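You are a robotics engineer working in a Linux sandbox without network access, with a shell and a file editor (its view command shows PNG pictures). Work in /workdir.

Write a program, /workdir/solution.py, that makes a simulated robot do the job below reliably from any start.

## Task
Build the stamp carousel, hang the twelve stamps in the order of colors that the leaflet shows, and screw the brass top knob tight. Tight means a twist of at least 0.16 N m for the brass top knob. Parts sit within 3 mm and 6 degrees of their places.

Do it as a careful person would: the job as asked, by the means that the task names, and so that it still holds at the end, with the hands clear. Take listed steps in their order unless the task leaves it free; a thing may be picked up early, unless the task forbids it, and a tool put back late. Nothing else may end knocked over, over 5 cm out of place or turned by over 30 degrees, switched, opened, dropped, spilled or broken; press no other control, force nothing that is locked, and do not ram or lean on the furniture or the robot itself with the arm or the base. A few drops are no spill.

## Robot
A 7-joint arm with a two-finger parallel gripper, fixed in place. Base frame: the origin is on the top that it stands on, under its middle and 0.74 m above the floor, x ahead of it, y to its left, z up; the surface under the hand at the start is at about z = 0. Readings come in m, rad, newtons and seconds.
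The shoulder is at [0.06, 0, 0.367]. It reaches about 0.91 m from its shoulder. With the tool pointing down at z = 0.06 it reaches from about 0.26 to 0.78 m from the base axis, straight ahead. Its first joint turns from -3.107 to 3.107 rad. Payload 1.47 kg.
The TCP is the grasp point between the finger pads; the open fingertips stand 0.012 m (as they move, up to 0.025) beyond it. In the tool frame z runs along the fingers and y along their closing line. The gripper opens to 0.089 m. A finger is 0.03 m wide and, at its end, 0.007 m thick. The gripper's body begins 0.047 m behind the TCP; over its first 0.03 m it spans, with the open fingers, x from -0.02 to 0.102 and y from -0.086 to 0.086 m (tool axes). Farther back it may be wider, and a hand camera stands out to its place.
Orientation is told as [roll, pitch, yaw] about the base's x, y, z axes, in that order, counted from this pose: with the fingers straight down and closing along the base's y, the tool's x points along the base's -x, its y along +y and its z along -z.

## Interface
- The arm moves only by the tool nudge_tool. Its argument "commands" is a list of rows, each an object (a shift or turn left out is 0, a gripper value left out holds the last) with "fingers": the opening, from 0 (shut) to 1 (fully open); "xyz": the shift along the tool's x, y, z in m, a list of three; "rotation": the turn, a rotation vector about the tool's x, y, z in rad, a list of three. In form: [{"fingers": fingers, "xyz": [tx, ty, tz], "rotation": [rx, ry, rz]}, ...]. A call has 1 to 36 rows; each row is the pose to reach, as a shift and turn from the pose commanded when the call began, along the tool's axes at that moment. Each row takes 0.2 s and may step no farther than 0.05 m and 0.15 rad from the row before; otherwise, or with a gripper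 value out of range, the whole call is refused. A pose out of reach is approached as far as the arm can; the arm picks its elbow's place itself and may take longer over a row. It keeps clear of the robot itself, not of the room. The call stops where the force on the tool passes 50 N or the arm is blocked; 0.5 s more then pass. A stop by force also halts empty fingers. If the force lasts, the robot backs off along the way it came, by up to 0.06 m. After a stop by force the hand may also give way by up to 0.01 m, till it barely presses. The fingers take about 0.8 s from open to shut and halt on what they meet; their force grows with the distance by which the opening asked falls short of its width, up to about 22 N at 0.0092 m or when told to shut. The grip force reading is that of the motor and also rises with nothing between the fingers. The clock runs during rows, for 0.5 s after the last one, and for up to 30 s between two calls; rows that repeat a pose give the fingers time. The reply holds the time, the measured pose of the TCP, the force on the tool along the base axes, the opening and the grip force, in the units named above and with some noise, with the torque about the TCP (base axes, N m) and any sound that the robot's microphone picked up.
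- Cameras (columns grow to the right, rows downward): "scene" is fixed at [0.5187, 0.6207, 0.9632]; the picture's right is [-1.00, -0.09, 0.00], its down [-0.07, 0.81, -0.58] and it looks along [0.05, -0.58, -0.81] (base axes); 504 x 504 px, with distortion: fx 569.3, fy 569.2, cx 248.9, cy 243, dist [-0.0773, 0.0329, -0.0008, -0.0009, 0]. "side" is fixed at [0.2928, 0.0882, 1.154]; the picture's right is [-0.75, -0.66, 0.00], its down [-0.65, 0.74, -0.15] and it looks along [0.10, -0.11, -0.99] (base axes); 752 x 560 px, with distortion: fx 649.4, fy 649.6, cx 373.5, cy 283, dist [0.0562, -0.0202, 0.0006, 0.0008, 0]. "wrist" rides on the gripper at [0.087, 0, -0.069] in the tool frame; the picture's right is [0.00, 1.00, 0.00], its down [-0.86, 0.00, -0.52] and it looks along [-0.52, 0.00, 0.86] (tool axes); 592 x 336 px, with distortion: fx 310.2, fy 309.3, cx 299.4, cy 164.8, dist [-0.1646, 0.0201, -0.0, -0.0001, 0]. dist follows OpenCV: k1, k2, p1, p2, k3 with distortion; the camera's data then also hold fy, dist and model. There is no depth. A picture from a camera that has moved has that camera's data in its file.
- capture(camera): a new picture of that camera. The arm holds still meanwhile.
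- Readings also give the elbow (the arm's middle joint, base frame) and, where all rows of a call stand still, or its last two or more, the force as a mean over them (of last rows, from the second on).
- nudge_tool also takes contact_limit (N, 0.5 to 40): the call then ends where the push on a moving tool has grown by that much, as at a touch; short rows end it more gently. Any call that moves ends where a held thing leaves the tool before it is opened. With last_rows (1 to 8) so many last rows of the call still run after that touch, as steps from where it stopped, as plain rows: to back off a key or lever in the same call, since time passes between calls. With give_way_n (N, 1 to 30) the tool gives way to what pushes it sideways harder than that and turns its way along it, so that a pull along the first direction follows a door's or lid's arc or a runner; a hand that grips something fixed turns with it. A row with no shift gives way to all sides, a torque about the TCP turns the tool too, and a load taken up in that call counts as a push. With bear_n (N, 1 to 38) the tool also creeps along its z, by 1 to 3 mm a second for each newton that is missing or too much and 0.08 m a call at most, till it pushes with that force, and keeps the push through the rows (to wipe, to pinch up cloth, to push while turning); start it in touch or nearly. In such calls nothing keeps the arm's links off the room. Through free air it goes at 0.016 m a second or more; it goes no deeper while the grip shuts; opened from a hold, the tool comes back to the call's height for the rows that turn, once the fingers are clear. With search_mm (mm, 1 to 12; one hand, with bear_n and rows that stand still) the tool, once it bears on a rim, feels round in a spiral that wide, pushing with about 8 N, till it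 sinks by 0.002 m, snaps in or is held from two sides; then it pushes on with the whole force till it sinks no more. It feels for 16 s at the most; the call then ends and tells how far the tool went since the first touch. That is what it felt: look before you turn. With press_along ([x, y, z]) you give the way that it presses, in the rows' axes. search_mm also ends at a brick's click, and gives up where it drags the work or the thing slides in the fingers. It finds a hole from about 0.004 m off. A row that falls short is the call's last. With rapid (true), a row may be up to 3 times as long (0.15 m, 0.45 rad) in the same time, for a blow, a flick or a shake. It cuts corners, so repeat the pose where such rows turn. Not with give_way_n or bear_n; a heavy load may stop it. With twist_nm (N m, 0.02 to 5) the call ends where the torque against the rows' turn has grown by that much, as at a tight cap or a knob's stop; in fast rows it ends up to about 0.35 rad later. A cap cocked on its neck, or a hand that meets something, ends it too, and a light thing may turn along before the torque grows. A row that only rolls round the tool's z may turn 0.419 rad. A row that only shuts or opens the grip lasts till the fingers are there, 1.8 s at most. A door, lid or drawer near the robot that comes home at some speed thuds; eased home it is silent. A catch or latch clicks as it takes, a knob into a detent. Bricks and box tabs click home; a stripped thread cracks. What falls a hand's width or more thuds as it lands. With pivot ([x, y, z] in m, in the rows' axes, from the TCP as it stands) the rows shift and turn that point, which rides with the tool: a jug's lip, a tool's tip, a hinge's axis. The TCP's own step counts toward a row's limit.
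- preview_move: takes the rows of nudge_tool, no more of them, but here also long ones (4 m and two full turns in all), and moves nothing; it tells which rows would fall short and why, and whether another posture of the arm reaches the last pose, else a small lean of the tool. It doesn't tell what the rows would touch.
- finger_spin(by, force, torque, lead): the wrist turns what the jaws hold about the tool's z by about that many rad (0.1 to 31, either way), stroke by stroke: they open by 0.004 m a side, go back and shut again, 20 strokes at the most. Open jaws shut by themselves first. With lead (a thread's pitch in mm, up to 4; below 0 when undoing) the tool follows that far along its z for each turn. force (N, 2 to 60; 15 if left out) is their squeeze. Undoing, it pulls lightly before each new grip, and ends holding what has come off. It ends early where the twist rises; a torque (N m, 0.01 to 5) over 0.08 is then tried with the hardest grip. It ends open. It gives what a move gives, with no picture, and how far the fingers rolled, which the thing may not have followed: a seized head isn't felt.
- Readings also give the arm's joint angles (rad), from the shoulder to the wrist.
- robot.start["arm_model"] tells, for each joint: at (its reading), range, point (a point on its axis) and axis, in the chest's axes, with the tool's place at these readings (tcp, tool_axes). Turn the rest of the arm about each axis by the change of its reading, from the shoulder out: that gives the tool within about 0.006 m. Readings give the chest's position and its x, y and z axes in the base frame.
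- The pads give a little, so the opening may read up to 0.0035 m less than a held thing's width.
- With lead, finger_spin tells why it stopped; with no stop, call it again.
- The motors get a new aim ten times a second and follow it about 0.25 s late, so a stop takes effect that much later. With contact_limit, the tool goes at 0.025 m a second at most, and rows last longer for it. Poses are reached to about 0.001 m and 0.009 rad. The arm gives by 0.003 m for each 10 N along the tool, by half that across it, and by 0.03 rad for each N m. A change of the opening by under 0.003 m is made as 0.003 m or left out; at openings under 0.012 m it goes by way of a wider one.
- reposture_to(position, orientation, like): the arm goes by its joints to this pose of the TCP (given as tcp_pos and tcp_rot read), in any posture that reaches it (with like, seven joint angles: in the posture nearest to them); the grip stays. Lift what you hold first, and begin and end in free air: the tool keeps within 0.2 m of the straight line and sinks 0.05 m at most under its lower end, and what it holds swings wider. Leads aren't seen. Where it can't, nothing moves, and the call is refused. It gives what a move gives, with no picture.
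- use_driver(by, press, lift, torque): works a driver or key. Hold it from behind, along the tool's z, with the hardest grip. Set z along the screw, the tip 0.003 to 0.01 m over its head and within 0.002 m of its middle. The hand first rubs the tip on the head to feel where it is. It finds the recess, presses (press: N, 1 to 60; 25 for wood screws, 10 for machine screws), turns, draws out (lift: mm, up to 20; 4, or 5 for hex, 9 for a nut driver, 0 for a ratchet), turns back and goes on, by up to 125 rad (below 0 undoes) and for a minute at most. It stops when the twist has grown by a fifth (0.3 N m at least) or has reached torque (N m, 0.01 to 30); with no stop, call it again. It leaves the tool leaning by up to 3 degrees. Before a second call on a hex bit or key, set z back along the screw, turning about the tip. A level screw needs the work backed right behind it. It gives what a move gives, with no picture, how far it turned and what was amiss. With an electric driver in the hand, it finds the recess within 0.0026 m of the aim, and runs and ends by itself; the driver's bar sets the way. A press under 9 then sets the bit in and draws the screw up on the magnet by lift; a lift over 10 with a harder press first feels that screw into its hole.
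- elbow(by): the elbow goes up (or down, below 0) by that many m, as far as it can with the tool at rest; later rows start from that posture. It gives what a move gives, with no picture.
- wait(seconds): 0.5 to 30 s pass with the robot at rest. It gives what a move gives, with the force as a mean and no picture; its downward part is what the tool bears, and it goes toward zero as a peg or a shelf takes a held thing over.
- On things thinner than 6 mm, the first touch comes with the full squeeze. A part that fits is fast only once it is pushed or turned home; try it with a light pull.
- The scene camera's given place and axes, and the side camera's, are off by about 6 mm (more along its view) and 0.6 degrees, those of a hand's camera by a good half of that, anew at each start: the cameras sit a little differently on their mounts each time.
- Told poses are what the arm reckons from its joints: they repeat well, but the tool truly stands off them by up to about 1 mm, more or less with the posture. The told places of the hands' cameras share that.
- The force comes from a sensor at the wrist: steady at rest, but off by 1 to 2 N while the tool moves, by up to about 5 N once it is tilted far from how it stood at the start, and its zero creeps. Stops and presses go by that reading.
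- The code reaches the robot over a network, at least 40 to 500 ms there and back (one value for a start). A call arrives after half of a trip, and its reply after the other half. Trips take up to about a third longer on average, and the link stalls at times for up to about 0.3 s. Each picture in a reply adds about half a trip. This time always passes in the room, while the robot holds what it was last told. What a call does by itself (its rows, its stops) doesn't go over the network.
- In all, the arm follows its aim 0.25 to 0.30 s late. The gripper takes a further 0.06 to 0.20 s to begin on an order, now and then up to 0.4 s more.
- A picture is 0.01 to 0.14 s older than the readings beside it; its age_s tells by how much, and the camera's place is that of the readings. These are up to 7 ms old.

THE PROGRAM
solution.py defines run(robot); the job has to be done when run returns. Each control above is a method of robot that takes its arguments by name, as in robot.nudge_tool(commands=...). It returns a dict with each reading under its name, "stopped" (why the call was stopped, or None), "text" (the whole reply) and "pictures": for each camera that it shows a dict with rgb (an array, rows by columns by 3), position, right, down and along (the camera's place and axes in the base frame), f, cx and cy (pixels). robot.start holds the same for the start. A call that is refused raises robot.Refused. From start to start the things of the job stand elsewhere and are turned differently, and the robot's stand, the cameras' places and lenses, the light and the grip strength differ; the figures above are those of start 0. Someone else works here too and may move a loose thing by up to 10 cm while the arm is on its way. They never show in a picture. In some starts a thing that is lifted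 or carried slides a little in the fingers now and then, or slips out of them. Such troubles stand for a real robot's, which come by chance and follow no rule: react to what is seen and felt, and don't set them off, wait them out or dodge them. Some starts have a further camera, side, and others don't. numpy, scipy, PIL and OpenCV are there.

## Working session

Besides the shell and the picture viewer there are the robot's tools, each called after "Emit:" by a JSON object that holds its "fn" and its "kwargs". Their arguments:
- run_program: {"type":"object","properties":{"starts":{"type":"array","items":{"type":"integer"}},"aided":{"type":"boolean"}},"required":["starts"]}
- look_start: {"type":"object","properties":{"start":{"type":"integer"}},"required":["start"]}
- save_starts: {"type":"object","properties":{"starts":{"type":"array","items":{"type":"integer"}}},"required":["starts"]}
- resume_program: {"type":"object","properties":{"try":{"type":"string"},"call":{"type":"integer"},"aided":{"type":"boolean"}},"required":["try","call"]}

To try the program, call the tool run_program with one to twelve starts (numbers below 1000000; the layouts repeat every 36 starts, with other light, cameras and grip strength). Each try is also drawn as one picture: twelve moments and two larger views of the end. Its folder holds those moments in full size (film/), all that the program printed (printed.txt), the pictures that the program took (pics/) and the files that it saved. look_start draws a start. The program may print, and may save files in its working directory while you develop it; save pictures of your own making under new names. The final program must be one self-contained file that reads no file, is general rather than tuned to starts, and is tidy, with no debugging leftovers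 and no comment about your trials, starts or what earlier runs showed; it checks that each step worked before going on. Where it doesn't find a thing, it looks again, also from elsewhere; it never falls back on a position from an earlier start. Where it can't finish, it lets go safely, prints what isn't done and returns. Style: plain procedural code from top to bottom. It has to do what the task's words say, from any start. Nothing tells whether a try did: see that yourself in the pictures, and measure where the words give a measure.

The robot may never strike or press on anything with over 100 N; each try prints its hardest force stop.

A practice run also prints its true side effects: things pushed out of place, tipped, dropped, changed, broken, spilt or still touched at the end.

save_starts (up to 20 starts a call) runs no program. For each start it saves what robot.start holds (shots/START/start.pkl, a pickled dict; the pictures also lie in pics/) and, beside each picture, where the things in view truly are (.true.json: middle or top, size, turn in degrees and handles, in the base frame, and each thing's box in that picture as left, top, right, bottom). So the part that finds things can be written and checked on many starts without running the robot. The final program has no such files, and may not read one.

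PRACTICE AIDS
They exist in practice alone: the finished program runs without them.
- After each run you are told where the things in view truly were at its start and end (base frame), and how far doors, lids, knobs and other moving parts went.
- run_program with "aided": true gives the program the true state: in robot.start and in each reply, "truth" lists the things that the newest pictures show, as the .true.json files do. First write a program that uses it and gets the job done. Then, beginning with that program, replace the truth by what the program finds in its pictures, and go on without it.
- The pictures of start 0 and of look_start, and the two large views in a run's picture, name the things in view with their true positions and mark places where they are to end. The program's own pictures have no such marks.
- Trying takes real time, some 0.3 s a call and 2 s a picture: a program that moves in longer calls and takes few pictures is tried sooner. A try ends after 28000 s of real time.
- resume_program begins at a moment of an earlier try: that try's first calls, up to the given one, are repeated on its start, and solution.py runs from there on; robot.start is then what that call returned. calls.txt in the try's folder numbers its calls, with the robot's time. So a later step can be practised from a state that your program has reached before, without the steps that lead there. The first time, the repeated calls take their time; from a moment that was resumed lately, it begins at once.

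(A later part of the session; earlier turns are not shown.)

```bash
cd /workdir && cat src/g_looking.py src/i_run.py dev/dbg.py
```

```text
# ---------------------------------------------------------------- looking round

def look_at(robot, target, yaw, slant=0.5, distance=0.31):
    """Takes a picture of a place, looking as nearly towards the yaw as there is room for; None if there is none."""
    held = holding()
    # A held rack hides the middle of the picture, so the place is then seen past its side.
    sides = (-0.85, 0.85) if held is not None and held['kind'] in RACKS else (0,)
    plans = [{'cost': abs(change) + 8 * farther + abs(flatter), 'opening': FULL_OPENING,
              'poses': [aimed(target + side * (distance + farther) * heading(yaw + change + np.pi / 2), yaw + change, slant + flatter, distance + farther)]}
             for change in np.arange(-12, 12) * np.pi / 12 for farther in (0, 0.05, 0.12) for flatter in (0, 0.25, 0.5) for side in sides]
    for plan in plans:
        plan['cost'] += 0.5 * np.linalg.norm(plan['poses'][0][0] - state['p'])
    plan = best_plan(plans, obstacles(), held)
    if plan is None:
        return None
    travel(robot, *plan['poses'][0], FULL_OPENING if held is None else None)
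    return look(robot)


def look_twice(robot, target, rolls=(-1.1, -2.5), **options):
    """Pictures of a place from two sides."""
    rolls = sorted(rolls, key=lambda roll: abs(roll - here_in_arm()[3]))
    views = [look_at(robot, target, azimuth(target) + roll, **options) for roll in rolls]
    return [view for view in views if view is not None]


def arrange():
    """Puts what is on the carousel where the stand and the racks' turns say that it is."""
    for thing in things_at('stand'):
        thing['p'] = state['stand']['p'] * (1, 1, 0) + thing['seat'] * UP
    for stamp in things_at('rack'):
        stamp.update(p=hanging_place(stamp['rack'], slot_angle(stamp)), R=np.eye(3))


def slot_angle(stamp):
    return yaw_of(stamp['rack']) + stamp['slot'] * pitch_of(stamp['rack']['kind'])


def hanging_place(rack, angle):
    return rack['p'] + RACKS[rack['kind']][3] * heading(angle) + (DISC - HEAD_UNDERSIDE) * UP


def carried():
    return [in_world(held) for held in things_at('hand')]


def carousel():
    """The stand with all that is on it, as one body."""
    return together(state['stand'], things_at('stand', 'rack'))


def find_stand(robot, attempt):
    """Looks for the stand round its last place, farther with each attempt; tells whether it is found."""
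    stand = state['stand']
    stand['where'] = 'lost'
    views = look_twice(robot, stand['p'] + 0.08 * UP, (-0.1 - attempt, -1.5 - attempt), distance=0.33)
    turns = np.arange(-np.pi, np.pi, np.pi / 24) if things_at('rack') else np.arange(-3, 3) * np.pi / 24 if things_at('stand') else (0.0,)
    found = candidates(views, carousel(), 0.08 + 0.04 * attempt, 0.006, 4, turns, others=carried())
    fit(views, found, FLAT_TURNING, carried(), reaches=(6, 4, 3, 2, 1.5))
    best = max(found, key=lambda thing: thing['match'])
    if best['match'] > 0.45:
        for thing in things_at('stand'):
            thing['R'] = best['R'] @ stand['R'].T @ thing['R']
        stand.update(p=best['p'], where='table')
        arrange()
    return stand['where'] == 'table'


def measure_rod(robot):
    """Takes the stand's place from two near pictures of its rod, and gives them; finds the stand first if it has gone."""
    stand = state['stand']
    for attempt in range(4):
        if (attempt > 0 or stand['where'] == 'lost') and not find_stand(robot, attempt):
            continue
        views = look_twice(robot, stand['p'] + 0.17 * UP, distance=0.23)
        found = settle(views, carousel(), carried(), 0.008)
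        if found['match'] > 0.45:
            stand['p'] = found['p']
            arrange()
            fit(views, [stand], FLAT, things_at('stand', 'rack') + carried(), reaches=(3, 2, 1.5, 1.5))
            state['rod seen'] = found['match'], stand['match'], stand['p'] - found['p'], stand['p']
            arrange()
            return views
    raise Trouble("the stand can't be found")


def has_stayed(view):
    """Whether a view shows the stand where it is believed to be."""
    found = settle([view], carousel(), carried(), 0.003)
    shift = found['p'] - state['stand']['p']
    sight = (state['stand']['p'] - camera_of(view)[0]) * (1, 1, 0)
    state['stand seen'] = found['match'], shift, np.cross(shift, sight)[2] / np.linalg.norm(sight)
    return found['match'] > 0.35 and np.linalg.norm(shift) < 0.008 and abs(np.cross(shift, sight)[2]) < 0.0025 * np.linalg.norm(sight)


def likely_stands(views, place, span):
    """Places within the arm's working range where the views seem to show the stand, best first."""
    found = candidates(views, make_thing('stand', place), span, 0.008, 8)
    return [stand for stand in found if 0.22 < radius_of(stand['p']) < 0.68] or found


def look_round(robot):
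    """Finds the stand and the leaflet, and gives four pictures, all round, from over the stand."""
    pictures = robot.start['pictures']
    views = [fixed_view(pictures[name]) for name in pictures if name != 'wrist']
    views.append(hand_view(pictures['wrist'], state['told'], state['mount'], state['reply']['gripper_width']))
    line(robot, [*state['p'][:2], HIGHEST_HAND])
    place = likely_stands(views, [0.35, 0, 0], 0.55)[0]['p']
    for attempt in range(4):
        views = []
        for roll in np.radians([-45, -135, -225, -315])[::(-1) ** attempt]:
            travel(robot, place + HIGHEST_HAND * UP, posture(azimuth(place) + roll, 0.17 + 0.05 * attempt), FULL_OPENING)
            views.append(look(robot))
        stand = likely_stands(views[1:], place, 0.4)[0]
        calibrate(views[1:], [stand])
        if is_seen(stand):
            place = stand['p']
            state['leaflet'] = find_leaflet(views, place)
            if state['leaflet'] is not None:
                state['stand'] = dict(stand, where='table')
                return views
        state['mount'].update(state['told'])
    raise Trouble("the stand and the leaflet can't be found")


STOCK = {'large rack': 1, 'small rack': 1, 'dish': 1, 'stamp': 12, 'long sleeve': 2, 'knob': 1, 'short sleeve': 1}


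def take_stock(views, kinds):
    """Notes all loose parts of these kinds that the views show."""
    state['things'] = []
    for kind in kinds:
        found = discover(views, kind, state['stand']['p'], 0.55, STOCK[kind], in_sight())
        state['things'] += [dict(thing, name=kind, where='table') for thing in found if is_on_the_table(thing)]


def is_on_the_table(thing):
    """Whether a thing is neither behind the leaflet nor in the robot's foot, where only a false likeness can be."""
    x, y, _ = (middle_of(thing) - state['leaflet']['p']) @ state['leaflet']['R']
    return y < (0 if abs(x) < 0.2 else 0.17) and radius_of(thing['p']) > 0.11


def survey(robot):
    """Finds all parts, and where the hand camera truly sits."""
    wide = look_round(robot)
    take_stock(wide, ('large rack', 'small rack', 'dish', 'stamp'))
    groups = [[thing['p'] for thing in state['things'] if (thing['kind'] == 'stamp') == stamps] for stamps in (False, True)]
    near = []
    for group, rolls in zip(groups, ((-5.5, -1.1), (-1.5, -2.8))):
        if group:
            near += look_twice(robot, np.mean(group, 0), rolls)
    rod = measure_rod(robot)
    calibrate(wide + near + rod, [state['stand']] + [thing for thing in state['things'] if thing['kind'] != 'dish'])
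    state['mount']['slack'] = 6
    fit(rod, [state['stand']], FLAT)
    fit(wide + near + rod, [state['leaflet']], FLAT_TURNING)
    take_stock(wide + near, STOCK)
    for thing in state['things']:
        if thing['kind'] == 'stamp':
            thing['colour'] = head_colour(near + rod, thing)
    state['things'] = [thing for thing in state['things'] if thing.get('colour', 0) is not None]
    for kind, count in STOCK.items():
        for _ in range(count - sum(thing['kind'] == kind for thing in state['things'])):
            state['things'].append(dict(make_thing(kind, state['stand']['p']), name=kind, where='lost'))
            hunt(robot, state['things'][-1])


def read_leaflet(robot):
    """Gives each stamp the rack and the slot that the leaflet's drawing from above shows for its colour."""
    leaflet = state['leaflet']
    stamps = [thing for thing in state['things'] if thing['kind'] == 'stamp']
    heads = np.array([stamp['colour'] for stamp in stamps])
    for aside, distance in ((-0.9, 0.25), (-0.5, 0.3), (-1.2, 0.28)):
        view = look_at(robot, on_sheet(leaflet, *np.array(PLAN_PLACE)), yaw_of(leaflet) + np.pi / 2 + aside, 0.62, distance)
        picture = None if view is None else plan_picture(view, leaflet)
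        if picture is not None:
            dots = plan_colours(picture)
            gaps = colour_gaps(dots - dots.mean(0), heads - heads.mean(0))
            places, order = linear_sum_assignment(gaps ** 2)
            if gaps[places, order].max() < 0.45:
                for place, k in zip(places, order):
                    rack = part('large rack' if place < 8 else 'small rack')
                    stamps[k].update(rack=rack, slot=place % 8, name=f"stamp for slot {place % 8 + 1} of the {rack['name']}")
                return
    raise Trouble("the order of the colours can't be read")


def part(kind):
    return next(thing for thing in state['things'] if thing['kind'] == kind and (kind in RACKS or thing['where'] != 'stand'))


def recognise(views, found, wanted):
    """The part that a newly found thing is: the wanted one, unless it is a stamp more like another that has gone."""
    colour = head_colour(views, found) if found['kind'] == 'stamp' else None
    if colour is None:
        return wanted
    if 'colour' not in wanted:
        wanted['colour'] = colour
    gone = [thing for thing in things_at('lost', 'table') if 'colour' in thing
            and (thing['where'] == 'lost' or not is_seen(settle(views, thing, in_sight())))]
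    return gone[np.argmin(colour_gaps([colour], [thing['colour'] for thing in gone]))]


def hunt(robot, thing):
    """Looks for a part that isn't where it was, standing or fallen: first there, then farther and farther round."""
    thing['where'] = 'lost'
    last = middle_of(thing) * (1, 1, 0)
    rings = [(0, 1), (0.2, 6), (0.42, 10)]
    for place in [last + radius * heading(2 * np.pi * k / count) for radius, count in rings for k in range(count)]:
        if not is_on_the_table(make_thing('knob', place)) or radius_of(place) > 0.9:
            continue
        views = look_twice(robot, place, distance=0.34)
        for guess in [guess for view in views for guess in discover([view], thing['kind'], place, 0.2, 2, in_sight(), fallen=True)]:
            if not is_on_the_table(guess):
                continue
            close = look_twice(robot, middle_of(guess), distance=0.24)
            for found in discover(close, thing['kind'], middle_of(guess), 0.04, 1, in_sight(), fallen=True):
                recognise(close, found, thing).update(p=found['p'], R=found['R'], where='table')
            if thing['where'] == 'table':
                return
    raise Trouble(f"the {thing['name']} can't be found")


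# ---------------------------------------------------------------- the job

def persist(step, robot, *arguments):
    """Carries out a step, starting it anew when something goes wrong on the way."""
    for attempt in range(6):
        try:
            return step(robot, *arguments)
        except Trouble as trouble:
            print(f'Trouble: {trouble}.')
            if attempt == 5:
                raise


def add(robot, kind, seat):
    """Puts the next part of a kind on the rod."""
    thing = max((t for t in things_at('table', 'lost') if t['kind'] == kind), key=lambda t: radius_of(t['p']))
    thing['seat'] = seat
    persist(screw_on if kind == 'knob' else mount, robot, thing)


def run(robot):
    start_up(robot)
    state['vacated'] = []
    try:
        survey(robot)
        read_leaflet(robot)
        add(robot, 'long sleeve', 0.022)
        add(robot, 'large rack', 0.072)
        fill_rack(robot, part('large rack'))
        measure_rod(robot)
        add(robot, 'long sleeve', 0.092)
        add(robot, 'small rack', 0.142)
        fill_rack(robot, part('small rack'))
        measure_rod(robot)
        add(robot, 'short sleeve', 0.162)
        add(robot, 'dish', 0.188)
        add(robot, 'knob', 0.2235)
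        look_twice(robot, state['stand']['p'] + 0.12 * UP, slant=0.7)
        print('Done.')
    except Trouble as trouble:
        print(f'Not done: {trouble}.')

# ---- debugging wrapper (development only)
import pickle as _pk, time as _time, traceback as _tb, builtins as _bi
np.set_printoptions(precision=4,suppress=True,linewidth=220)
_log=open('log.txt','w',buffering=1); _depth=[0]
def L(*a): _bi.print(*a,file=_log)
def print(*a): L('PRINT',*a); _bi.print('t%.0f'%state['reply']['time'],*a)
def _short(a):
    if isinstance(a,dict) and 'kind' in a: return '%s@%s'%(a.get('name',a['kind']),np.round(a['p'],4))
    if isinstance(a,dict) and 'poses' in a: return str({k:round(float(v),3) for k,v in a.items() if k not in('poses','thing')})
    if isinstance(a,(float,np.floating)): return '%.4f'%a
    if isinstance(a,(str,int,bool)): return str(a)
    if isinstance(a,np.ndarray) and a.size<=3: return str(a)
    return ''
def _trace(name):
    f=globals()[name]
    def g(*a,**k):
        L('>'*(_depth[0]+1),name,*[s for s in map(_short,a) if s]); _depth[0]+=1; old=state.get('tag'); state['tag']=name
        try: r=f(*a,**k)
        finally: _depth[0]-=1; state['tag']=old
        notes=[(key,state.pop(key)) for key in list(state) if key.endswith(' seen') or key=='in hand']
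        if notes or _short(r): L('<'*(_depth[0]+1),name,_short(r),*['%s: %s'%(k,' '.join(map(_short,v))) for k,v in notes])
        if name in('survey','read_leaflet'): L(*[_short(t)+' m%.2f'%t.get('match',0) for t in state['things']+[state['stand'],state['leaflet']]]); L('mount',state['mount']['p']-state['told']['p'],Rotation.from_matrix(state['told']['R'].T@state['mount']['R']).as_rotvec())
        return r
    globals()[name]=g
for _n in 'survey look_round measure_rod read_leaflet hunt plan_grasp pick lift release see_in_hand put_down thread lower_to see_rack hang seat_stamp is_on_its_seat has_stayed find_stand screw_on restore_posture'.split()+globals().get('_MORE',[]):
    if _n in globals(): _trace(_n)
def _plain(t): return {k:v for k,v in t.items() if k!='rack'}
_CAP=globals().get('_CAP',150)
def _held_truth(r):
    h=holding(); T=r.get('truth')
    if h is None or not T: return ''
    m=middle_of(in_world(h)); t=min(T,key=lambda t:np.linalg.norm(t['centre']-m)); d=t['centre']-m
    return 'true-held %s world %s tool %s %s'%(t['name'],d,state['R'].T@d,{k:v for k,v in t.items() if k not in('name','centre','box')}) if np.linalg.norm(d)<0.03 else ''
class Spy:
    def __init__(s,r): s.r=r; s.start=r.start; s.Refused=r.Refused; s.n=0; s.k=0; s.truth=r.start.get('truth')
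    def __getattr__(s,name):
        f=getattr(s.r,name)
        def g(**kw):
            try: r=f(**kw)
            except s.Refused as e: L('   REFUSED',name,e); raise
            s.n+=1
            if name=='capture':
                for c,p in r['pictures'].items():
                    p=dict(p); p['w']=state['reply']['gripper_width']; p['truth']=r.get('truth'); p['tag']=state.get('tag',''); p['n']=s.n; p['mount']=dict(state.get('mount',{})); p['told']=state.get('told'); p['camera']=c
                    p['things']=[_plain(t) for t in state['things']]; p['stand']=state['stand']; p['leaflet']=state['leaflet']; p['rgb']=cv2.imencode('.png',p['rgb'])[1]
                    s.k+=1; _pk.dump(p,open('v%03d.pkl'%s.k,'wb')); L('   [%d] picture v%03d %s'%(s.n,s.k,c),_held_truth(r))
                    if s.k>_CAP: raise RuntimeError('picture cap')
            else:
                ex=[l[:150] for l in r['text'].split('\n') if l.split(':')[0] not in ('time','tcp_pos','tcp_rot','contact_force','moment','gripper_width','gripper_force','joint angles','elbow','chest position','chest axes',"joints allow a turn about the tool's z of",'mean force')]
                ex=[l.replace('the force on the tool changed by as much as was asked; the commanded pose now lies on the row\'s line, as far along as the tool got','touch') for l in ex]
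                L('   [%d] %s%s t%.0f'%(s.n,name[:5],len(kw.get('commands',[])),r['time']),r['tcp_pos'],np.round(r['tcp_rot'],2).tolist(),'F',r['contact_force'],'w',r['gripper_width'],'q',np.round(r['joint angles'],1).tolist(),*ex)
                if 'heard' in r['text']: _bi.print('t%.0f'%r['time'],[l for l in ex if 'heard' in l])
            return r
        return g
_run=run
def run(robot):
    try: _run(Spy(robot))
    except Exception: L(_tb.format_exc()); _bi.print(_tb.format_exc()[-500:])
```

```bash
cd /workdir && cat src/h_handling.py; free -m; nproc
```

```text
# ---------------------------------------------------------------- picking up and putting down

# The tool frame turned so that its x-y plane is the plane of the finger pads.
PAD_FRAME = turn([np.pi / 2, 0, 0])
SEATS = {'large rack': 0.072, 'small rack': 0.142, 'short sleeve': 0.162, 'dish': 0.188, 'knob': 0.2235}


def lean_of(held):
    """The lean of the hand at which a held part is upright."""
    return np.arctan2(-held['R'][0, 2], -held['R'][2, 2])


def carrying_pose(held, place, yaw):
    """The tool pose at which a held part stands upright at a place."""
    R = posture(yaw, lean_of(held))
    return place - R @ held['p'], R


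def in_tool(thing, p, R):
    """A part as the fingers hold it when they shut at a tool pose: they centre it between them."""
    own_p, own_R = R.T @ (thing['p'] - p), R.T @ thing['R']
    square_up = np.cross(own_R[:, 2], own_R[:, 2] * (1, 0, 1))
    return dict(thing, p=own_p * (1, 0, 1), R=turn(square_up) @ own_R)


def grasp_pose(thing, yaw, lean):
    """The tool pose at which the fingers take a part as deeply as they may."""
    width, _, lowest, _ = GRIPS[thing['kind']]
    R = posture(yaw, lean)
    if is_upright(thing):
        across = 0.0 if thing['kind'] == 'long sleeve' else 0.013 * lean
        grip = thing['p'] + lowest * thing['R'][:, 2]
    else:
        across = np.clip(0.015 * lean, -0.012, 0.012)
        grip = thing['p'] + (0.045 if thing['kind'] == 'stamp' else 0.55 * HEIGHTS[thing['kind']]) * thing['R'][:, 2]
        grip[2] = max(grip[2] - width / 2, 0) + 0.002
    return grip + (0.015 - abs(across)) * abs(np.sin(lean)) * UP - R @ (across, 0, fingertip(width)), R


def suits(held, spare=0.0):
    """Whether a part can go to its place as it is held, with so much lean to spare."""
    lean = lean_of(held)
    if abs(lean) > 0.9 - spare:
        return False
    p, R = carrying_pose(held, held.get('seat', 0) * UP, 0)
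    width, _, lowest, _ = GRIPS[held['kind']]
    fingertips = hand_corners(p, R, hand_blocks(width)[:2])[:, 2].min() - held.get('seat', 0)
    if held['kind'] == 'stamp':
        return spare - 0.05 < lean < 0.55 - spare and HEAD_UNDERSIDE + 0.0005 < fingertips < 0.05
    return fingertips > min(lowest, 0.004) - 0.002 and room(p, R, width, SURFACES['stand']) > 0.003


def end_for_end(sleeve):
    return dict(sleeve, p=sleeve['p'] + HEIGHTS[sleeve['kind']] * sleeve['R'][:, 2], R=sleeve['R'] * (1, -1, -1))


def grasps(thing):
    """Ways to take a part; those cost least that suit its place, then those that let it be stood up."""
    _, opening, _, best_lean = GRIPS[thing['kind']]
    if is_upright(thing):
        yaws = azimuth(thing['p']) - np.arange(0.3, 5.6, 0.15)
        leans = best_lean + np.arange(-0.65, 0.66, 0.05)
    else:
        yaws = np.arctan2(thing['R'][1, 2], thing['R'][0, 2]) + np.array([0, np.pi])[:, None] + np.array([-0.15, 0, 0.15])
        leans = np.arange(-0.95, 0.9, 0.1)
    plans = []
    for lean in leans[np.abs(leans) < 0.96]:
        for k, yaw in enumerate(np.ravel(yaws)):
            p, R = grasp_pose(thing, yaw, lean)
            if k == 0 or not is_upright(thing):
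                held = in_tool(thing, p, R)
                unfit = 2 * abs(lean_of(held) - best_lean) + 6 * (not suits(held, 0.08)) + 6 * (abs(lean_of(held)) > 0.95)
            plans.append({'cost': unfit + 0.3 * abs(wrap(yaw - azimuth(p) + 1.6)), 'yaw': yaw, 'lean': lean, 'opening': opening,
                          'thing': thing, 'poses': [(p - back * R[:, 2], R) for back in (0, 0.035, 0.075)]})
    return plans


def plan_grasp(thing, refused):
    """The best way to take a part, but for those near the refused ones."""
    plans = grasps(thing) + (grasps(end_for_end(thing)) if 'sleeve' in thing['kind'] and not is_upright(thing) else [])
    plan = best_plan([plan for plan in plans if all(abs(wrap(plan['yaw'] - other['yaw'])) + abs(plan['lean'] - other['lean']) > 0.2
                                                    for other in refused)], obstacles(but=[thing]))
    if plan is None:
        raise Trouble(f"there is no room to take the {thing['name']}")
    thing.update(plan['thing'])
    return plan


def is_itself(view, found, thing):
    """Whether a part found at a thing's place is that thing."""
    if not is_seen(found):
        return False
    colour = head_colour([view], found) if thing['kind'] == 'stamp' else None
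    return colour is None or colour_gaps([colour], [thing['colour']])[0, 0] < 0.45


def grip(robot, thing, p, R):
    """Shuts the fingers on a part at a tool pose; tells whether they hold it."""
    width, opening, _, _ = GRIPS[thing['kind']]
    line(robot, p, R, step=0.005, contact_limit=4)
    if np.linalg.norm(state['p'] - p) < 0.004 and abs(set_fingers(robot, 0) - width) < 0.004:
        thing.update(in_tool(thing, state['p'], state['R']), where='hand')
        return True
    set_fingers(robot, opening)
    line(robot, state['p'] - 0.06 * R[:, 2])
    return False


def pick(robot, thing):
    """Picks a part up from the table, wherever it is by now."""
    refused = []
    for _ in range(6):
        if thing['where'] == 'lost':
            hunt(robot, thing)
        plan = plan_grasp(thing, refused)
        travel(robot, *plan['poses'][-1], plan['opening'])
        view = look(robot)
        found = settle([view], thing, in_sight(), 0.012)
        if not is_itself(view, found, thing):
            thing['where'] = 'lost'
            continue
        if np.linalg.norm(found['p'] - thing['p']) > 0.004 or not is_upright(thing):
            thing['p'] = found['p']
        state['part seen'] = found['match'], view['tool_R'].T @ (found['p'] - thing['p'])
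        thing['R'] = found['R']
        if grip(robot, thing, *grasp_pose(thing, plan['yaw'], plan['lean'])):
            if thing['kind'] != 'long sleeve' and is_upright(in_world(thing)):
                state['vacated'].append(in_world(thing))
            see_in_hand(look(robot))
            lift(robot)
            return
        refused.append(plan)
    raise Trouble(f"the {thing['name']} can't be picked up")


def lift(robot):
    """Lifts what is held off the table; next to the robot's own plate, the hand draws back as it rises."""
    p, R = state['p'], state['R']
    if min(room(p + rise * UP, R, state['reply']['gripper_width'], ROBOT_PLATE, holding()) for rise in (0.02, 0.04, 0.07)) < 0.01:
        line(robot, p + 0.004 * UP - 0.02 * R[:, 2], step=0.004, contact_limit=12)
        line(robot, state['p'] + 0.02 * UP + 0.025 * heading(np.arctan2(-R[1, 2], -R[0, 2])), step=0.008, contact_limit=12)
    follow(robot, straight((state['p'], R), (state['p'] + 0.014 * UP, R), 0.007)
           + straight((state['p'] + 0.014 * UP, R), (state['p'] + 0.065 * UP, R), 0.02))


def release(robot, where):
    """Opens the fingers and draws them back along their length."""
    held = holding()
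    held.update(in_world(held), where=where)
    set_fingers(robot, GRIPS[held['kind']][0] + 0.011)
    follow(robot, straight((state['p'], state['R']), (state['p'] - 0.02 * state['R'][:, 2], state['R']), 0.008)
           + straight((state['p'] - 0.02 * state['R'][:, 2], state['R']), (state['p'] - 0.06 * state['R'][:, 2], state['R']), 0.02))


def see_in_hand(view):
    """Notes how the held part sits in the fingers, if it has clearly slid."""
    held = holding()
    pads = dict(view, tool_p=np.zeros(3), tool_R=PAD_FRAME)
    guess = dict(held, p=PAD_FRAME @ held['p'], R=PAD_FRAME @ held['R'])
    fit([pads], [guess], np.array([0.00003, 0.00003, 0.002, 0, 0, 0]))
    trials = candidates([pads], guess, 0.014, 0.002, 3, np.arange(-0.6, 0.61, 0.06))
    fit([pads], trials, np.array([0.002, 0.002, 0.001, 0, 0, 0.05]))
    best = max(trials, key=lambda trial: trial['match'])
    state['in hand'] = guess['match'], PAD_FRAME.T @ guess['p'] - held['p'], best['match'], PAD_FRAME.T @ (middle_of(best) - middle_of(guess)), wrap(yaw_of(best) - yaw_of(guess))
    if best['match'] > max(guess['match'] + 0.15, 0.45) and False:
        held.update(p=PAD_FRAME.T @ best['p'] * (1, 0, 1), R=PAD_FRAME.T @ best['R'])


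def resting_pose(held, spot, yaw, lean):
    """The tool pose at which a held part touches the table, its middle over a spot."""
    R = posture(yaw, lean)
    return spot - (R @ middle_of(held)) * (1, 1, 0) - (cloud([held]) @ R[2]).min() * UP, R


def put_down(robot):
    """Stands the held part on a free spot, or else lays it there so that it can be taken more handily."""
    held, points = holding(), obstacles()
    spots = [thing['p'] * (1, 1, 0) + TRAY_FLOOR * UP for thing in state['vacated'] if RADII[thing['kind']] >= RADII[held['kind']]]
    spots += [state['stand']['p'] * (1, 1, 0) + (0.14 + RADII[held['kind']]) * heading(yaw_of(state['leaflet']) - np.pi / 2 + aside) for aside in (-0.3, 0, 0.3)]
    upright, plans = lean_of(held), []
    for spot in spots:
        gap = np.linalg.norm((points - spot)[:, :2], axis=1).min() - RADII[held['kind']]
        for roll in np.arange(0.4, 5.6, 0.3) if gap > 0.02 else ():
            yaw = azimuth(spot) - roll
            for lean in (upright, upright - np.sign(upright) * np.pi / 2):
                p, R = resting_pose(held, spot, yaw, lean)
                poses = [(p, R), (p + 0.03 * UP, R), (p - 0.06 * R[:, 2], R)]
                if lean != upright:
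                    poses.append((p, posture(yaw + np.pi * (upright < 0), -0.9)))
                if abs(lean) < 1.05:
                    plans.append({'cost': 0.1 / min(gap, 0.1) + 3 * abs(radius_of(spot) - 0.45) + 0.3 * abs(roll - 1.6) + 8 * (lean != upright),
                                  'opening': GRIPS[held['kind']][1], 'poses': poses})
    plan = best_plan(plans, points)
    if plan is None:
        raise Trouble(f"there is no room to put the {held['name']} down")
    p, R = plan['poses'][0]
    travel(robot, p + 0.03 * UP, R)
    line(robot, p - 0.012 * UP, R, step=0.004, contact_limit=2.5)
    height = p[2] + R[2] @ held['p']
    release(robot, 'table')
    held['p'][2] = height


def fetch(robot, thing):
    """Gets a part into the fingers in a way that suits its place, putting it down for a new grip if need be."""
    for _ in range(4):
        if thing['where'] != 'hand':
            pick(robot, thing)
        if suits(thing):
            return
        put_down(robot)
    raise Trouble(f"the {thing['name']} can't be gripped as its place needs")


# ---------------------------------------------------------------- threading parts onto the rod

def on_rod(held, height, yaw):
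    return carrying_pose(held, state['stand']['p'] * (1, 1, 0) + height * UP, yaw)


def held_height():
    return in_world(holding())['p'][2]


def threading_yaw(held):
    plans = []
    for roll in np.arange(0.4, 5.6, 0.2):
        yaw = azimuth(state['stand']['p']) - roll
        p, R = on_rod(held, held['seat'], yaw)
        plans.append({'cost': 0.5 * abs(roll - 1.4), 'yaw': yaw, 'opening': GRIPS[held['kind']][0] + 0.011,
                      'poses': [(p, R), (p - 0.06 * R[:, 2], R), on_rod(held, ROD_TOP + 0.03, yaw)]})
    plan = best_plan(plans, obstacles(but=things_at('stand') + [state['stand']]))
    if plan is None:
        raise Trouble(f"there is no room to put the {held['name']} on the rod")
    return plan['yaw']


def steer(robot, p, R):
    """Goes to a pose, more closely than one move does."""
    for _ in range(3):
        line(robot, p, R, step=0.01)
        if np.linalg.norm((state['p'] - p)[:2]) < 0.0007:
            return


def lower_to(robot, height):
    """Lowers the held part along the rod, easing it sideways where it binds; tells whether it came to rest above the height."""
    unloaded = np.array(state['reply']['contact_force'])
    for _ in range(6):
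        if line(robot, state['p'] - (held_height() - height) * UP, step=0.005, contact_limit=4):
            return False
        before = held_height()
        if before < height + 0.01:
            return True
        note(robot.nudge_tool(commands=[{}], bear_n=6, search_mm=4, press_along=[float(v) for v in -state['R'][2]]))
        check_grip()
        if held_height() > before - 0.002 or held_height() < height + 0.01:
            return True
        push = (np.array(note(robot.wait(seconds=0.5))['contact_force']) - unloaded) * (1, 1, 0)
        line(robot, state['p'] + np.clip(0.0003 * push, -0.0012, 0.0012))
    return True


def thread(robot, thing):
    """Slides a part down the rod to its seat, and keeps hold of it."""
    fetch(robot, thing)
    if thing['kind'] == 'large rack':
        view = look_at(robot, state['stand']['p'] + 0.12 * UP, azimuth(state['stand']['p']) - 1.4, 0.9, 0.22)
        if view is None or not has_stayed(view):
            measure_rod(robot)
    yaw = threading_yaw(thing)
    travel(robot, *on_rod(thing, ROD_TOP + 0.03, yaw))
    view = look(robot)
    see_in_hand(view)
    if not suits(thing):
        raise Trouble(f"the {thing['name']} has slid in the fingers")
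    if thing['kind'] != 'large rack' and not has_stayed(view):
        measure_rod(robot)
        yaw = threading_yaw(thing)
        travel(robot, *on_rod(thing, ROD_TOP + 0.03, yaw))
    steer(robot, *on_rod(thing, ROD_TOP + 0.012, yaw))
    rests = lower_to(robot, thing['seat'] - 0.006)
    aside = np.linalg.norm((in_world(thing)['p'] - state['stand']['p'])[:2])
    state['seat seen'] = held_height() - thing['seat'], aside
    if not rests or not -0.005 < held_height() - thing['seat'] < 0.005 or aside > 0.007:
        line(robot, state['p'] + (ROD_TOP + 0.03 - held_height()) * UP, step=0.005, contact_limit=15)
        measure_rod(robot)
        raise Trouble(f"the {thing['name']} didn't go down to its seat")


def is_on_its_seat(robot, thing):
    """Whether a part that left the fingers by the rod has slid down to its seat; if so, that is noted."""
    if np.linalg.norm((thing['p'] - state['stand']['p'])[:2]) > 0.02:
        return False
    seated = make_thing(thing['kind'], state['stand']['p'] * (1, 1, 0) + thing['seat'] * UP)
    line(robot, state['p'] - 0.05 * state['R'][:, 2], opening=GRIPS[thing['kind']][1])
    found = settle(look_twice(robot, middle_of(seated), slant=0.7, distance=0.26), seated, things_at('stand', 'rack'), 0.002)
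    if is_seen(found):
        thing.update(where='stand', R=found['R'])
        arrange()
    return is_seen(found)


def mount(robot, thing):
    """Puts a part on the rod and lets go of it."""
    if thing['where'] == 'lost' and is_on_its_seat(robot, thing):
        return
    thread(robot, thing)
    release(robot, 'stand')
    thing['R'] = turn(UP * yaw_of(thing))
    arrange()


# ---------------------------------------------------------------- hanging the stamps

def hanging_pose(held, rack, angle, out=0.0, up=0.0):
    """The tool pose at which a held stamp is at its place in a slot at an angle, or so far outside and above it."""
    return carrying_pose(held, hanging_place(rack, angle) + out * heading(angle) + up * UP, angle + np.pi)


def hanging_side(rack, angles, sweep):
    """The best of the angles round the rod for the hand to work at and then swing clockwise by the sweep; None if none will do."""
    stamp = make_thing('stamp', np.zeros(3))
    held = in_tool(stamp, *grasp_pose(stamp, 0, GRIPS['stamp'][3]))
    plans = [{'cost': abs(wrap(angle + np.pi - azimuth(rack['p']) + 0.9)), 'angle': angle, 'opening': 0.035,
              'poses': [hanging_pose(held, rack, angle, 0.037)] + [hanging_pose(held, rack, angle - swing) for swing in np.linspace(0, sweep, 3)]}
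             for angle in angles]
    plan = best_plan(plans, obstacles(but=things_at('stand', 'rack') + [state['stand']]))
    return None if plan is None else plan['angle']


def see_rack(robot, rack, angle):
    """Looks down on a rack from one side, notes how it is turned, and gives the picture."""
    for attempt in range(3):
        travel(robot, rack['p'] + (0.085 + 0.02 * attempt) * heading(angle) + (0.17 + 0.02 * attempt) * UP, posture(angle + np.pi, 0.2))
        view = look(robot)
        hung = [stamp for stamp in things_at('rack') if stamp['rack'] is rack]
        others = [thing for thing in in_sight() if thing is not rack and not any(thing is stamp for stamp in hung)] + carried()
        found = settle([view], together(rack, hung), others, 0.006)
        state['rack seen'] = found['match'], found['p'] - rack['p'], yaw_of(found), wrap(yaw_of(found) - yaw_of(rack))
        if found['match'] > 0.45 and np.linalg.norm(found['p'] - rack['p']) < 0.003:
            rack['R'] = found['R']
            arrange()
            return view
        measure_rod(robot)
    raise Trouble(f"the {rack['name']} can't be made out on the rod")


def head_in(view, stamp):
    """A hung stamp's head as a view shows it."""
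    return settle([view], dict(stamp, kind='head'), [thing for thing in in_sight() if thing is not stamp and thing is not stamp['rack']], 0.005)


def seat_stamp(robot, start, end):
    """Turns the rack by the held stamp, whose neck is in a slot, from one angle to another, and lets the stamp down."""
    held = holding()
    rack, swing = held['rack'], wrap(end - start)
    if abs(swing) > 0.02:
        follow(robot, spaced(lambda s: hanging_pose(held, rack, start + s * swing, 0, 0.008), 0.005), contact_limit=8)
    line(robot, *hanging_pose(held, rack, end, 0, -0.003), step=0.003, contact_limit=2.5)
    rack['R'] = turn(UP * (end - held['slot'] * pitch_of(rack['kind'])))
    release(robot, 'rack')
    arrange()


def hang(robot, stamp, side, end):
    """Hangs a stamp in its slot, which has to be near the given side, and leaves that slot at the end angle."""
    rack = stamp['rack']
    fetch(robot, stamp)
    see_in_hand(see_rack(robot, rack, side))
    if not suits(stamp):
        raise Trouble(f"the {stamp['name']} has slid in the fingers")
    angle = slot_angle(stamp)
    outside = hanging_pose(stamp, rack, angle, 0.037, 0.01)
    follow(robot, straight((state['p'], state['R']), (outside[0] + 0.08 * UP, outside[1]), 0.03) + straight((outside[0] + 0.08 * UP, outside[1]), outside, 0.02))
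    inside = hanging_pose(stamp, rack, angle, 0, 0.01)
    line(robot, *inside, step=0.004, contact_limit=3)
    if np.linalg.norm(state['p'] - inside[0]) > 0.003:
        line(robot, *outside, step=0.005)
        raise Trouble(f"the {stamp['name']} didn't go into its slot")
    seat_stamp(robot, angle, end)
    head = head_in(see_rack(robot, rack, (side + end) / 2), stamp)
    state['head seen'] = head['match'], turn(-UP * end) @ (head['p'] - stamp['p'])
    if not is_seen(head):
        stamp['where'] = 'lost'
        raise Trouble(f"the {stamp['name']} didn't stay in its slot")


def fill_rack(robot, rack):
    """Hangs a rack's stamps one after the other from the same side, turning the rack on by a slot each time."""
    count, pitch = RACKS[rack['kind']][0], pitch_of(rack['kind'])
    side = hanging_side(rack, np.arange(0, 2 * np.pi, 0.1), pitch)
    if side is None:
        raise Trouble(f"there is no room to hang stamps on the {rack['name']}")
    see_rack(robot, rack, side)
    last, final = count - 1, side
    if rack['kind'] == 'small rack':
        above = yaw_of(part('large rack')) + np.arange(count) * pitch
        last = int(np.argmin(np.abs(wrap(above - side + pitch / 2))))
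        final = side + wrap(above[last] - side)
    order = [(last + 1 + k) % count for k in range(count)]
    first = hanging_side(rack, yaw_of(rack) + np.arange(count) * pitch, 0)
    rack['R'] = turn(UP * (first - order[0] * pitch))
    for slot in order:
        stamp = next(thing for thing in state['things'] if thing.get('rack') is rack and thing['slot'] == slot)
        persist(hang, robot, stamp, side + wrap(slot_angle(stamp) - side), final if slot == last else side - pitch)


# ---------------------------------------------------------------- the knob

def screw_on(robot, knob):
    """Sets the knob on the rod and turns it down till it is tight."""
    thread(robot, knob)
    axis = in_world(knob)['p']
    knob.update(in_world(knob), where='stand')
    yaw = np.arctan2(state['R'][1, 1], state['R'][0, 1]) - np.pi / 2
    upright = grasp_pose(make_thing('knob', axis), yaw, 0)
    if np.linalg.norm((state['p'] - axis)[:2]) > 0.001 or state['R'][2, 2] > -0.9995:
        set_fingers(robot, 0.042)
        steer(robot, *upright)
    for _ in range(6):
        reply = note(robot.finger_spin(by=31, force=15, torque=0.24, lead=1.25))
        if reply['stopped']:
            break
    line(robot, state['p'] + 0.08 * UP)
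    arrange()
    if 'torque' not in str(reply['stopped']):
        raise Trouble("the knob didn't come tight")
               total        used        free      shared  buff/cache   available
Mem:            3984         317        3743          13          94        3666
Swap:              0           0           0
2
```

```bash
cd /workdir && ls runs/ | tail -15; ls runs/014_start18 | head; grep -v '^   \[' runs/014_start18/log.txt | grep -v '^>' | cut -c1-190 | head -150
```

```text
013_start4
013_start6
013_start7
014_start0
014_start1
014_start11
014_start12
014_start13
014_start18
014_start2
014_start3
014_start4
014_start5
014_start7
014_start8
calls.txt
film
film.png
log.txt
pics
printed.txt
solution.py
v001.pkl
v002.pkl
v003.pkl
<<< find_stand True
<< measure_rod  rod seen: 0.8864 0.8864 [ 0. -0.  0.] [0.4033 0.3904 0.    ]
large rack@[0.3746 0.739  0.004 ] m0.94 small rack@[0.2588 0.5914 0.004 ] m0.95 dish@[0.4157 0.5828 0.004 ] m0.56 stamp@[0.4233 0.1911 0.004 ] m0.88 stamp@[0.4234 0.2531 0.004 ] m0.87 stamp@
mount [0.0005 0.0005 0.0048] [ 0.0013 -0.0034 -0.0015]
large rack@[0.3746 0.739  0.004 ] m0.94 small rack@[0.2588 0.5914 0.004 ] m0.95 dish@[0.4157 0.5828 0.004 ] m0.56 stamp for slot 1 of the small rack@[0.4233 0.1911 0.004 ] m0.88 stamp for sl
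mount [0.0005 0.0005 0.0048] [ 0.0013 -0.0034 -0.0015]
<<< plan_grasp {'cost': 0.12, 'yaw': -1.105, 'lean': 0.63, 'opening': 0.038, 'room': 0.012}
<<< see_in_hand  part seen: 0.8261 [-0.0006  0.0001  0.0004] in hand: 0.6984 [-0.      0.0003 -0.    ] 0.5143 [-0.0047 -0.      0.0004] 0.0035
<< see_in_hand  in hand: 0.9221 [-0.      0.0003 -0.    ] 0.9450 [-0.0012  0.      0.0011] 0.0460
<< has_stayed  stand seen: 0.9243 [-0.0002  0.0008  0.    ] -0.0005
<< lower_to True
< thread  seat seen: -0.0001 0.0064
<<< plan_grasp {'cost': 0.544, 'yaw': 0.718, 'lean': 0.58, 'opening': 0.046, 'room': 0.031}
<<< see_in_hand  part seen: 0.9137 [-0.0007  0.0005  0.0005] in hand: 0.4835 [-0.      0.0005 -0.0001] 0.5439 [ 0.0011  0.0001 -0.0027] 0.0048
<< has_stayed  stand seen: 0.8380 [-0.0007 -0.0065  0.    ] 0.0019
<< see_in_hand  in hand: 0.4454 [-0.      0.0003 -0.0001] 0.6192 [-0.0026  0.0006  0.0022] 0.0007
<< lower_to True
< thread  seat seen: -0.0004 0.0059
<< measure_rod  rack seen: 0.7294 [-0.0011 -0.0056  0.    ] -1.2334 -0.0087 rod seen: 0.8182 0.8644 [-0.0004  0.0003  0.    ] [0.402 0.385 0.   ]
< see_rack  rack seen: 0.7779 [ 0.0001 -0.0003  0.    ] -1.2345 -0.0099
<<< plan_grasp {'cost': 0.163, 'yaw': -0.83, 'lean': 0.2, 'opening': 0.04, 'room': 0.018}
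<<< see_in_hand  part seen: 0.8215 [-0.0001  0.0001  0.    ] in hand: 0.5074 [-0.      0.0009 -0.    ] 0.8500 [-0.0005 -0.0001 -0.0001] -0.0119
<< see_rack  rack seen: 0.7822 [ 0.0005 -0.0002  0.    ] -2.8031 0.0022
<< see_in_hand  in hand: 0.5279 [-0.      0.0008 -0.    ] 0.8451 [-0.0007 -0.      0.0001] -0.0111
<< see_rack  rack seen: 0.7972 [-0.0001  0.0002  0.    ] 2.3184 0.0038
< hang  head seen: 0.9652 [0.0005 0.0002 0.    ]
<<< plan_grasp {'cost': 0.118, 'yaw': -0.859, 'lean': 0.2, 'opening': 0.04, 'room': 0.018}
<<< see_in_hand  part seen: 0.7345 [ 0.0003  0.0004 -0.0001] in hand: 0.5534 [-0.     -0.0006 -0.    ] 0.7867 [-0.0005  0.     -0.    ] -0.0052
<< see_rack  rack seen: 0.8620 [ 0.0007 -0.0002  0.    ] 2.3189 0.0004
<< see_in_hand  in hand: 0.6019 [-0.     -0.0004 -0.    ] 0.8504 [-0.001  -0.0001  0.0007] -0.0034
<< see_rack  rack seen: 0.7482 [ 0.0002 -0.0005  0.    ] 1.5294 0.0002
< hang  head seen: 0.8738 [ 0.0001 -0.0001  0.    ]
<<< plan_grasp {'cost': 0.028, 'yaw': -0.827, 'lean': 0.2, 'opening': 0.04, 'room': 0.018}
<<< see_in_hand  part seen: 0.8404 [-0.0004  0.0002  0.0001] in hand: 0.4455 [-0.     -0.0004 -0.    ] 0.7924 [-0.0026 -0.0001  0.0019] -0.0117
<< see_rack  rack seen: 0.7263 [ 0.     -0.0003  0.    ] 1.5343 0.0049
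<< see_in_hand  in hand: 0.4768 [-0.     -0.0003 -0.    ] 0.8503 [-0.0014 -0.0001  0.0008] 0.0016
<< see_rack  rack seen: 0.7769 [-0.0005 -0.      0.    ] 0.7484 0.0046
< hang  head seen: 0.9251 [0.001 0.    0.   ]
<<< plan_grasp {'cost': 0.152, 'yaw': -1.402, 'lean': 0.2, 'opening': 0.04, 'room': 0.016}
<<< see_in_hand  part seen: 0.8439 [ 0.0002  0.0001 -0.    ] in hand: 0.5621 [-0.     -0.0002 -0.    ] 0.9103 [-0.0002 -0.     -0.0007] -0.0113
<< see_rack  rack seen: 0.8108 [-0.     -0.0002  0.    ] 0.7518 0.0033
<< see_in_hand  in hand: 0.5640 [-0.     -0.0001 -0.    ] 0.8709 [-0.0008 -0.0001  0.0003] -0.0089
<< see_rack  rack seen: 0.8348 [ 0.0002 -0.0002  0.    ] -0.0337 0.0079
< hang  head seen: 0.9313 [ 0.0003 -0.0004  0.    ]
<<< plan_grasp {'cost': 0.018, 'yaw': -1.376, 'lean': 0.2, 'opening': 0.04, 'room': 0.035}
<<< see_in_hand  part seen: 0.8320 [-0.0003  0.0001  0.0001] in hand: 0.5261 [-0.     -0.0002 -0.    ] 0.8549 [-0.001   0.      0.0004] -0.0080
<< see_rack  rack seen: 0.8360 [ 0.0004 -0.0002  0.    ] -0.0352 -0.0014
<< see_in_hand  in hand: 0.4047 [0.     0.0003 0.    ] 0.8537 [ 0.0001 -0.0001  0.004 ] -0.0169
<< see_rack  rack seen: 0.8591 [ 0.0005 -0.0005  0.    ] -0.8236 0.0034
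< hang  head seen: 0.9282 [ 0.0001 -0.0002  0.    ]
<<< plan_grasp {'cost': 0.017, 'yaw': -1.042, 'lean': 0.2, 'opening': 0.04, 'room': 0.022}
<<< see_in_hand  part seen: 0.7830 [ 0.      0.0008 -0.    ] in hand: 0.4015 [-0.     -0.0003 -0.    ] 0.6174 [-0.0015  0.      0.0008] -0.0080
<< see_rack  rack seen: 0.8085 [ 0.0002 -0.0004  0.    ] -0.8245 -0.0010
<< see_in_hand  in hand: 0.4950 [-0.     -0.0003 -0.    ] 0.8211 [-0.0009 -0.0001  0.0002] -0.0067
<< see_rack  rack seen: 0.8539 [0.0003 0.0003 0.    ] -1.5995 0.0129
< hang  head seen: 0.9486 [ 0.001  -0.0004  0.    ]
<<< plan_grasp {'cost': 0.118, 'yaw': -0.795, 'lean': 0.2, 'opening': 0.04, 'room': 0.019}
<<< see_in_hand  part seen: 0.8137 [-0.      0.0002  0.    ] in hand: 0.5990 [-0. -0. -0.] 0.8780 [-0.0007 -0.      0.0002] -0.0071
<< see_rack  rack seen: 0.8500 [0.0005 0.0002 0.    ] -1.5954 0.0041
<< see_in_hand  in hand: 0.5617 [-0.     -0.0001 -0.    ] 0.8680 [-0.0008 -0.      0.0004] -0.0053
<< see_rack  rack seen: 0.8982 [ 0.0006 -0.      0.    ] -2.3940 0.0037
< hang  head seen: 0.9375 [ 0.0006 -0.0005  0.    ]
<<< plan_grasp {'cost': 0.017, 'yaw': -1.467, 'lean': 0.2, 'opening': 0.04, 'room': 0.038}
<<< see_in_hand  part seen: 0.6682 [-0.      0.0004  0.    ] in hand: 0.4587 [-0.      0.0005 -0.    ] 0.7871 [-0.0012 -0.0001  0.0007] -0.0091
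<< see_rack  rack seen: 0.8655 [0.0012 0.0003 0.    ] -2.3910 0.0031
<< see_in_hand  in hand: 0.4886 [-0.      0.0004 -0.    ] 0.7805 [-0.0012  0.      0.0007] -0.0075
<< see_rack  rack seen: 0.8534 [ 0.0009 -0.0002  0.    ] -2.3953 0.0025
< hang  head seen: 0.8855 [-0.0008  0.0001  0.    ]
< measure_rod  rod seen: 0.8664 0.8700 [-0.0008  0.0003  0.    ] [0.4019 0.3852 0.    ]
<<< plan_grasp {'cost': 0.222, 'yaw': -1.354, 'lean': 0.58, 'opening': 0.038, 'room': 0.018}
<<< see_in_hand  part seen: 0.8037 [-0.0005  0.0004  0.0003] in hand: 0.3990 [-0.      0.0006 -0.    ] 0.6249 [-0.0072 -0.0003  0.0079] 0.3460
<< see_in_hand  in hand: 0.3934 [-0.      0.0005 -0.    ] 0.8611 [-0.0021 -0.      0.0022] 0.0268
<< has_stayed  stand seen: 0.8893 [ 0.0016 -0.0012  0.    ] 0.0001
<< lower_to True
< thread  seat seen: -0.0000 0.0010
<<< plan_grasp {'cost': 0.018, 'yaw': -0.403, 'lean': 0.58, 'opening': 0.046, 'room': 0.032}
<<< see_in_hand  part seen: 0.8928 [-0.0004 -0.      0.0003] in hand: 0.4748 [-0.      0.0008 -0.    ] 0.6499 [-0.0003 -0.     -0.0002] 0.0189
<< see_in_hand  in hand: 0.4752 [-0.      0.0004 -0.    ] 0.6417 [-0.0028 -0.0003  0.0025] -0.0061
<< has_stayed  stand seen: 0.8305 [ 0.0013 -0.0011  0.    ] 0.0002
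<< lower_to True
< thread  seat seen: -0.0004 0.0008
< see_rack  rack seen: 0.8715 [ 0.     -0.0003  0.    ] -0.1223 -0.0019
<<< plan_grasp {'cost': 0.209, 'yaw': -0.416, 'lean': 0.2, 'opening': 0.04, 'room': 0.03}
<<< see_in_hand  part seen: 0.8077 [ 0.0001  0.0001 -0.    ] in hand: 0.7180 [-0.     -0.0005 -0.    ] 0.7676 [-0.0002 -0.     -0.0002] -0.0120
<< see_rack  rack seen: 0.9047 [-0.0004 -0.0002  0.    ] 3.0182 -0.0011
<< see_in_hand  in hand: 0.6326 [-0.     -0.0006 -0.    ] 0.7782 [-0.0002 -0.     -0.0003] -0.0147
<< see_rack  rack seen: 0.8981 [0.0002 0.     0.    ] 1.5204 -0.0088
< hang  head seen: 0.9912 [0.0006 0.0004 0.    ]
<<< plan_grasp {'cost': 0.018, 'yaw': -1.156, 'lean': 0.2, 'opening': 0.04, 'room': 0.033}
<<< see_in_hand  part seen: 0.6173 [-0.0003  0.0007  0.0001] in hand: 0.3499 [-0. -0. -0.] 0.7479 [-0.0004 -0.0001 -0.001 ] -0.0030
<< see_rack  rack seen: 0.9006 [0.0001 0.0001 0.    ] 1.5304 0.0100
<< see_in_hand  in hand: 0.3518 [-0.     -0.0001 -0.    ] 0.7638 [-0.0003 -0.     -0.0011] -0.0055
<< see_rack  rack seen: 0.8860 [0.0002 0.0004 0.    ] -0.0326 0.0090
< hang  head seen: 0.8658 [0.0008 0.0002 0.    ]
<<< plan_grasp {'cost': 0.017, 'yaw': -1.085, 'lean': 0.2, 'opening': 0.04, 'room': 0.044}
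<<< see_in_hand  part seen: 0.8175 [ 0.0001  0.0001 -0.    ] in hand: 0.4753 [-0.     -0.0003 -0.    ] 0.8469 [-0.0003 -0.     -0.0005] -0.0065
<< see_rack  rack seen: 0.8521 [0.0006 0.0002 0.    ] -0.0278 0.0048
<< see_in_hand  in hand: 0.5082 [-0.     -0.0003 -0.    ] 0.8482 [-0.0007 -0.     -0.    ] -0.0058
<< see_rack  rack seen: 0.8780 [0.0005 0.     0.    ] -1.5928 0.0196
< hang  head seen: 0.9828 [ 0.0005 -0.0002  0.    ]
<<< plan_grasp {'cost': 0.073, 'yaw': -0.538, 'lean': 0.2, 'opening': 0.04, 'room': 0.027}
<<< see_in_hand  part seen: 0.7889 [-0.  0.  0.] in hand: 0.8798 [-0.      0.0001 -0.    ] 0.8780 [-0.0001 -0.     -0.    ] -0.0095
<< see_rack  rack seen: 0.8573 [0.0008 0.0003 0.    ] -1.5815 0.0113
<< see_in_hand  in hand: 0.8547 [-0.      0.0001 -0.    ] 0.8563 [-0.0003 -0.      0.0001] -0.0095
<< see_rack  rack seen: 0.7581 [ 0.0005 -0.0001  0.    ] -2.3977 -0.0025
< hang  head seen: 0.7204 [0.001  0.0004 0.    ]
< measure_rod  rod seen: 0.6838 0.8706 [-0.0004  0.0002  0.    ] [0.402  0.3855 0.    ]
<<< plan_grasp {'cost': 0.49, 'yaw': 1.036, 'lean': 0.15, 'opening': 0.038, 'room': 0.029}
<<< see_in_hand  part seen: 0.9848 [ 0.0005  0.0006 -0.0001] in hand: 0.2969 [0.     0.0007 0.    ] 0.8861 [-0.0017 -0.0003  0.002 ] -0.0109
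<< see_in_hand  in hand: 0.3238 [0.     0.0008 0.    ] 0.8275 [-0.0021 -0.0005  0.0024] -0.0069
<< has_stayed  stand seen: 0.7223 [ 0.0003 -0.0005  0.    ] 0.0002
<< lower_to True
< thread  seat seen: -0.0006 0.0009
<<< plan_grasp {'cost': 0.015, 'yaw': -0.627, 'lean': 0.0, 'opening': 0.034, 'room': 0.046}
<<< see_in_hand  part seen: 0.6857 [ 0.0001  0.0005 -0.    ] in hand: 0.3509 [-0.  0.  0.] 0.7180 [-0.0059  0.0003  0.0063] -0.0015
<< see_in_hand  in hand: 0.4417 [ 0.     -0.0002  0.    ] 0.8465 [-0.001   0.0005  0.0014] -0.0013
<< has_stayed  stand seen: 0.6431 [ 0.0003 -0.0002  0.    ] -0.0000
<< lower_to True
< thread  seat seen: -0.0011 0.0006
<<<< plan_grasp {'cost': 1.32, 'yaw': -1.64, 'lean': -0.45, 'opening': 0.046, 'room': 0.036}
<<<< see_in_hand  part seen: 0.9718 [ 0.0007 -0.0004  0.0003] in hand: 0.4546 [0.     0.0004 0.    ] 0.9454 [-0.0081 -0.0002  0.006 ] -0.3485
<<< see_in_hand  in hand: 0.5221 [0.     0.0003 0.    ] 0.7350 [ 0.0053  0.0001 -0.0032] -0.1872
<<< has_stayed  stand seen: 0.5961 [-0.0003 -0.0001  0.    ] 0.0003
<<< lower_to True
<< thread  seat seen: 0.0023 0.0004
PRINT Done.
```

```bash
cd /workdir && for d in runs/014_start*; do echo $d $(wc -l < $d/log.txt) $(ls -l --time-style=+%H:%M:%S $d/log.txt | awk '{print $6}') $(tail -1 $d/log.txt | cut -c1-80); done; dmesg 2>/dev/null | tail -5; cat /sys/fs/cgroup/memory.max /sys/fs/cgroup/memory.peak /sys/fs/cgroup/memory.events 2>/dev/null; df -h /workdir | tail -1
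```

```text
runs/014_start0 28 16:12:03 << measure_rod rod seen: 0.8940 0.8940 [-0. -0. 0.] [ 0.4416 -0.0034 0. ]
runs/014_start1 26 16:13:25 << measure_rod rod seen: 0.8915 0.8915 [-0. 0. 0.] [ 0.4457 -0.3519 0. ]
runs/014_start11 31 16:12:18 << measure_rod rod seen: 0.9026 0.8995 [-0. -0. 0.] [0.3151 0.3228 0. ]
runs/014_start12 25 16:12:56 << measure_rod rod seen: 0.9084 0.9084 [-0. -0. 0.] [0.3111 0.4243 0. ]
runs/014_start13 25 16:12:03 << measure_rod rod seen: 0.9090 0.9090 [ 0. -0. 0.] [0.5429 0.0593 0. ]
runs/014_start18 674 16:53:53 PRINT Done.
runs/014_start2 28 16:17:02 << measure_rod rod seen: 0.8929 0.8914 [-0. -0. 0.] [ 0.3149 -0.3363 0. ]
runs/014_start3 29 16:12:55 << measure_rod rod seen: 0.8908 0.8897 [ 0. -0. 0.] [0.503 0.0276 0. ]
runs/014_start4 25 16:12:47 << measure_rod rod seen: 0.8842 0.8842 [ 0. -0. 0.] [ 0.4017 -0.3676 0. ]
runs/014_start5 28 16:12:45 << measure_rod rod seen: 0.9057 0.9089 [-0. -0. 0.] [0.4151 0.0205 0. ]
runs/014_start7 28 16:16:58 << measure_rod rod seen: 0.8603 0.8651 [0. 0. 0.] [ 0.4754 -0.0386 0. ]
runs/014_start8 28 16:12:11 << measure_rod rod seen: 0.8885 0.8898 [-0. -0. 0.] [0.4006 0.0262 0. ]
/dev/vda        252G  2.6G   79G   4% /
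```

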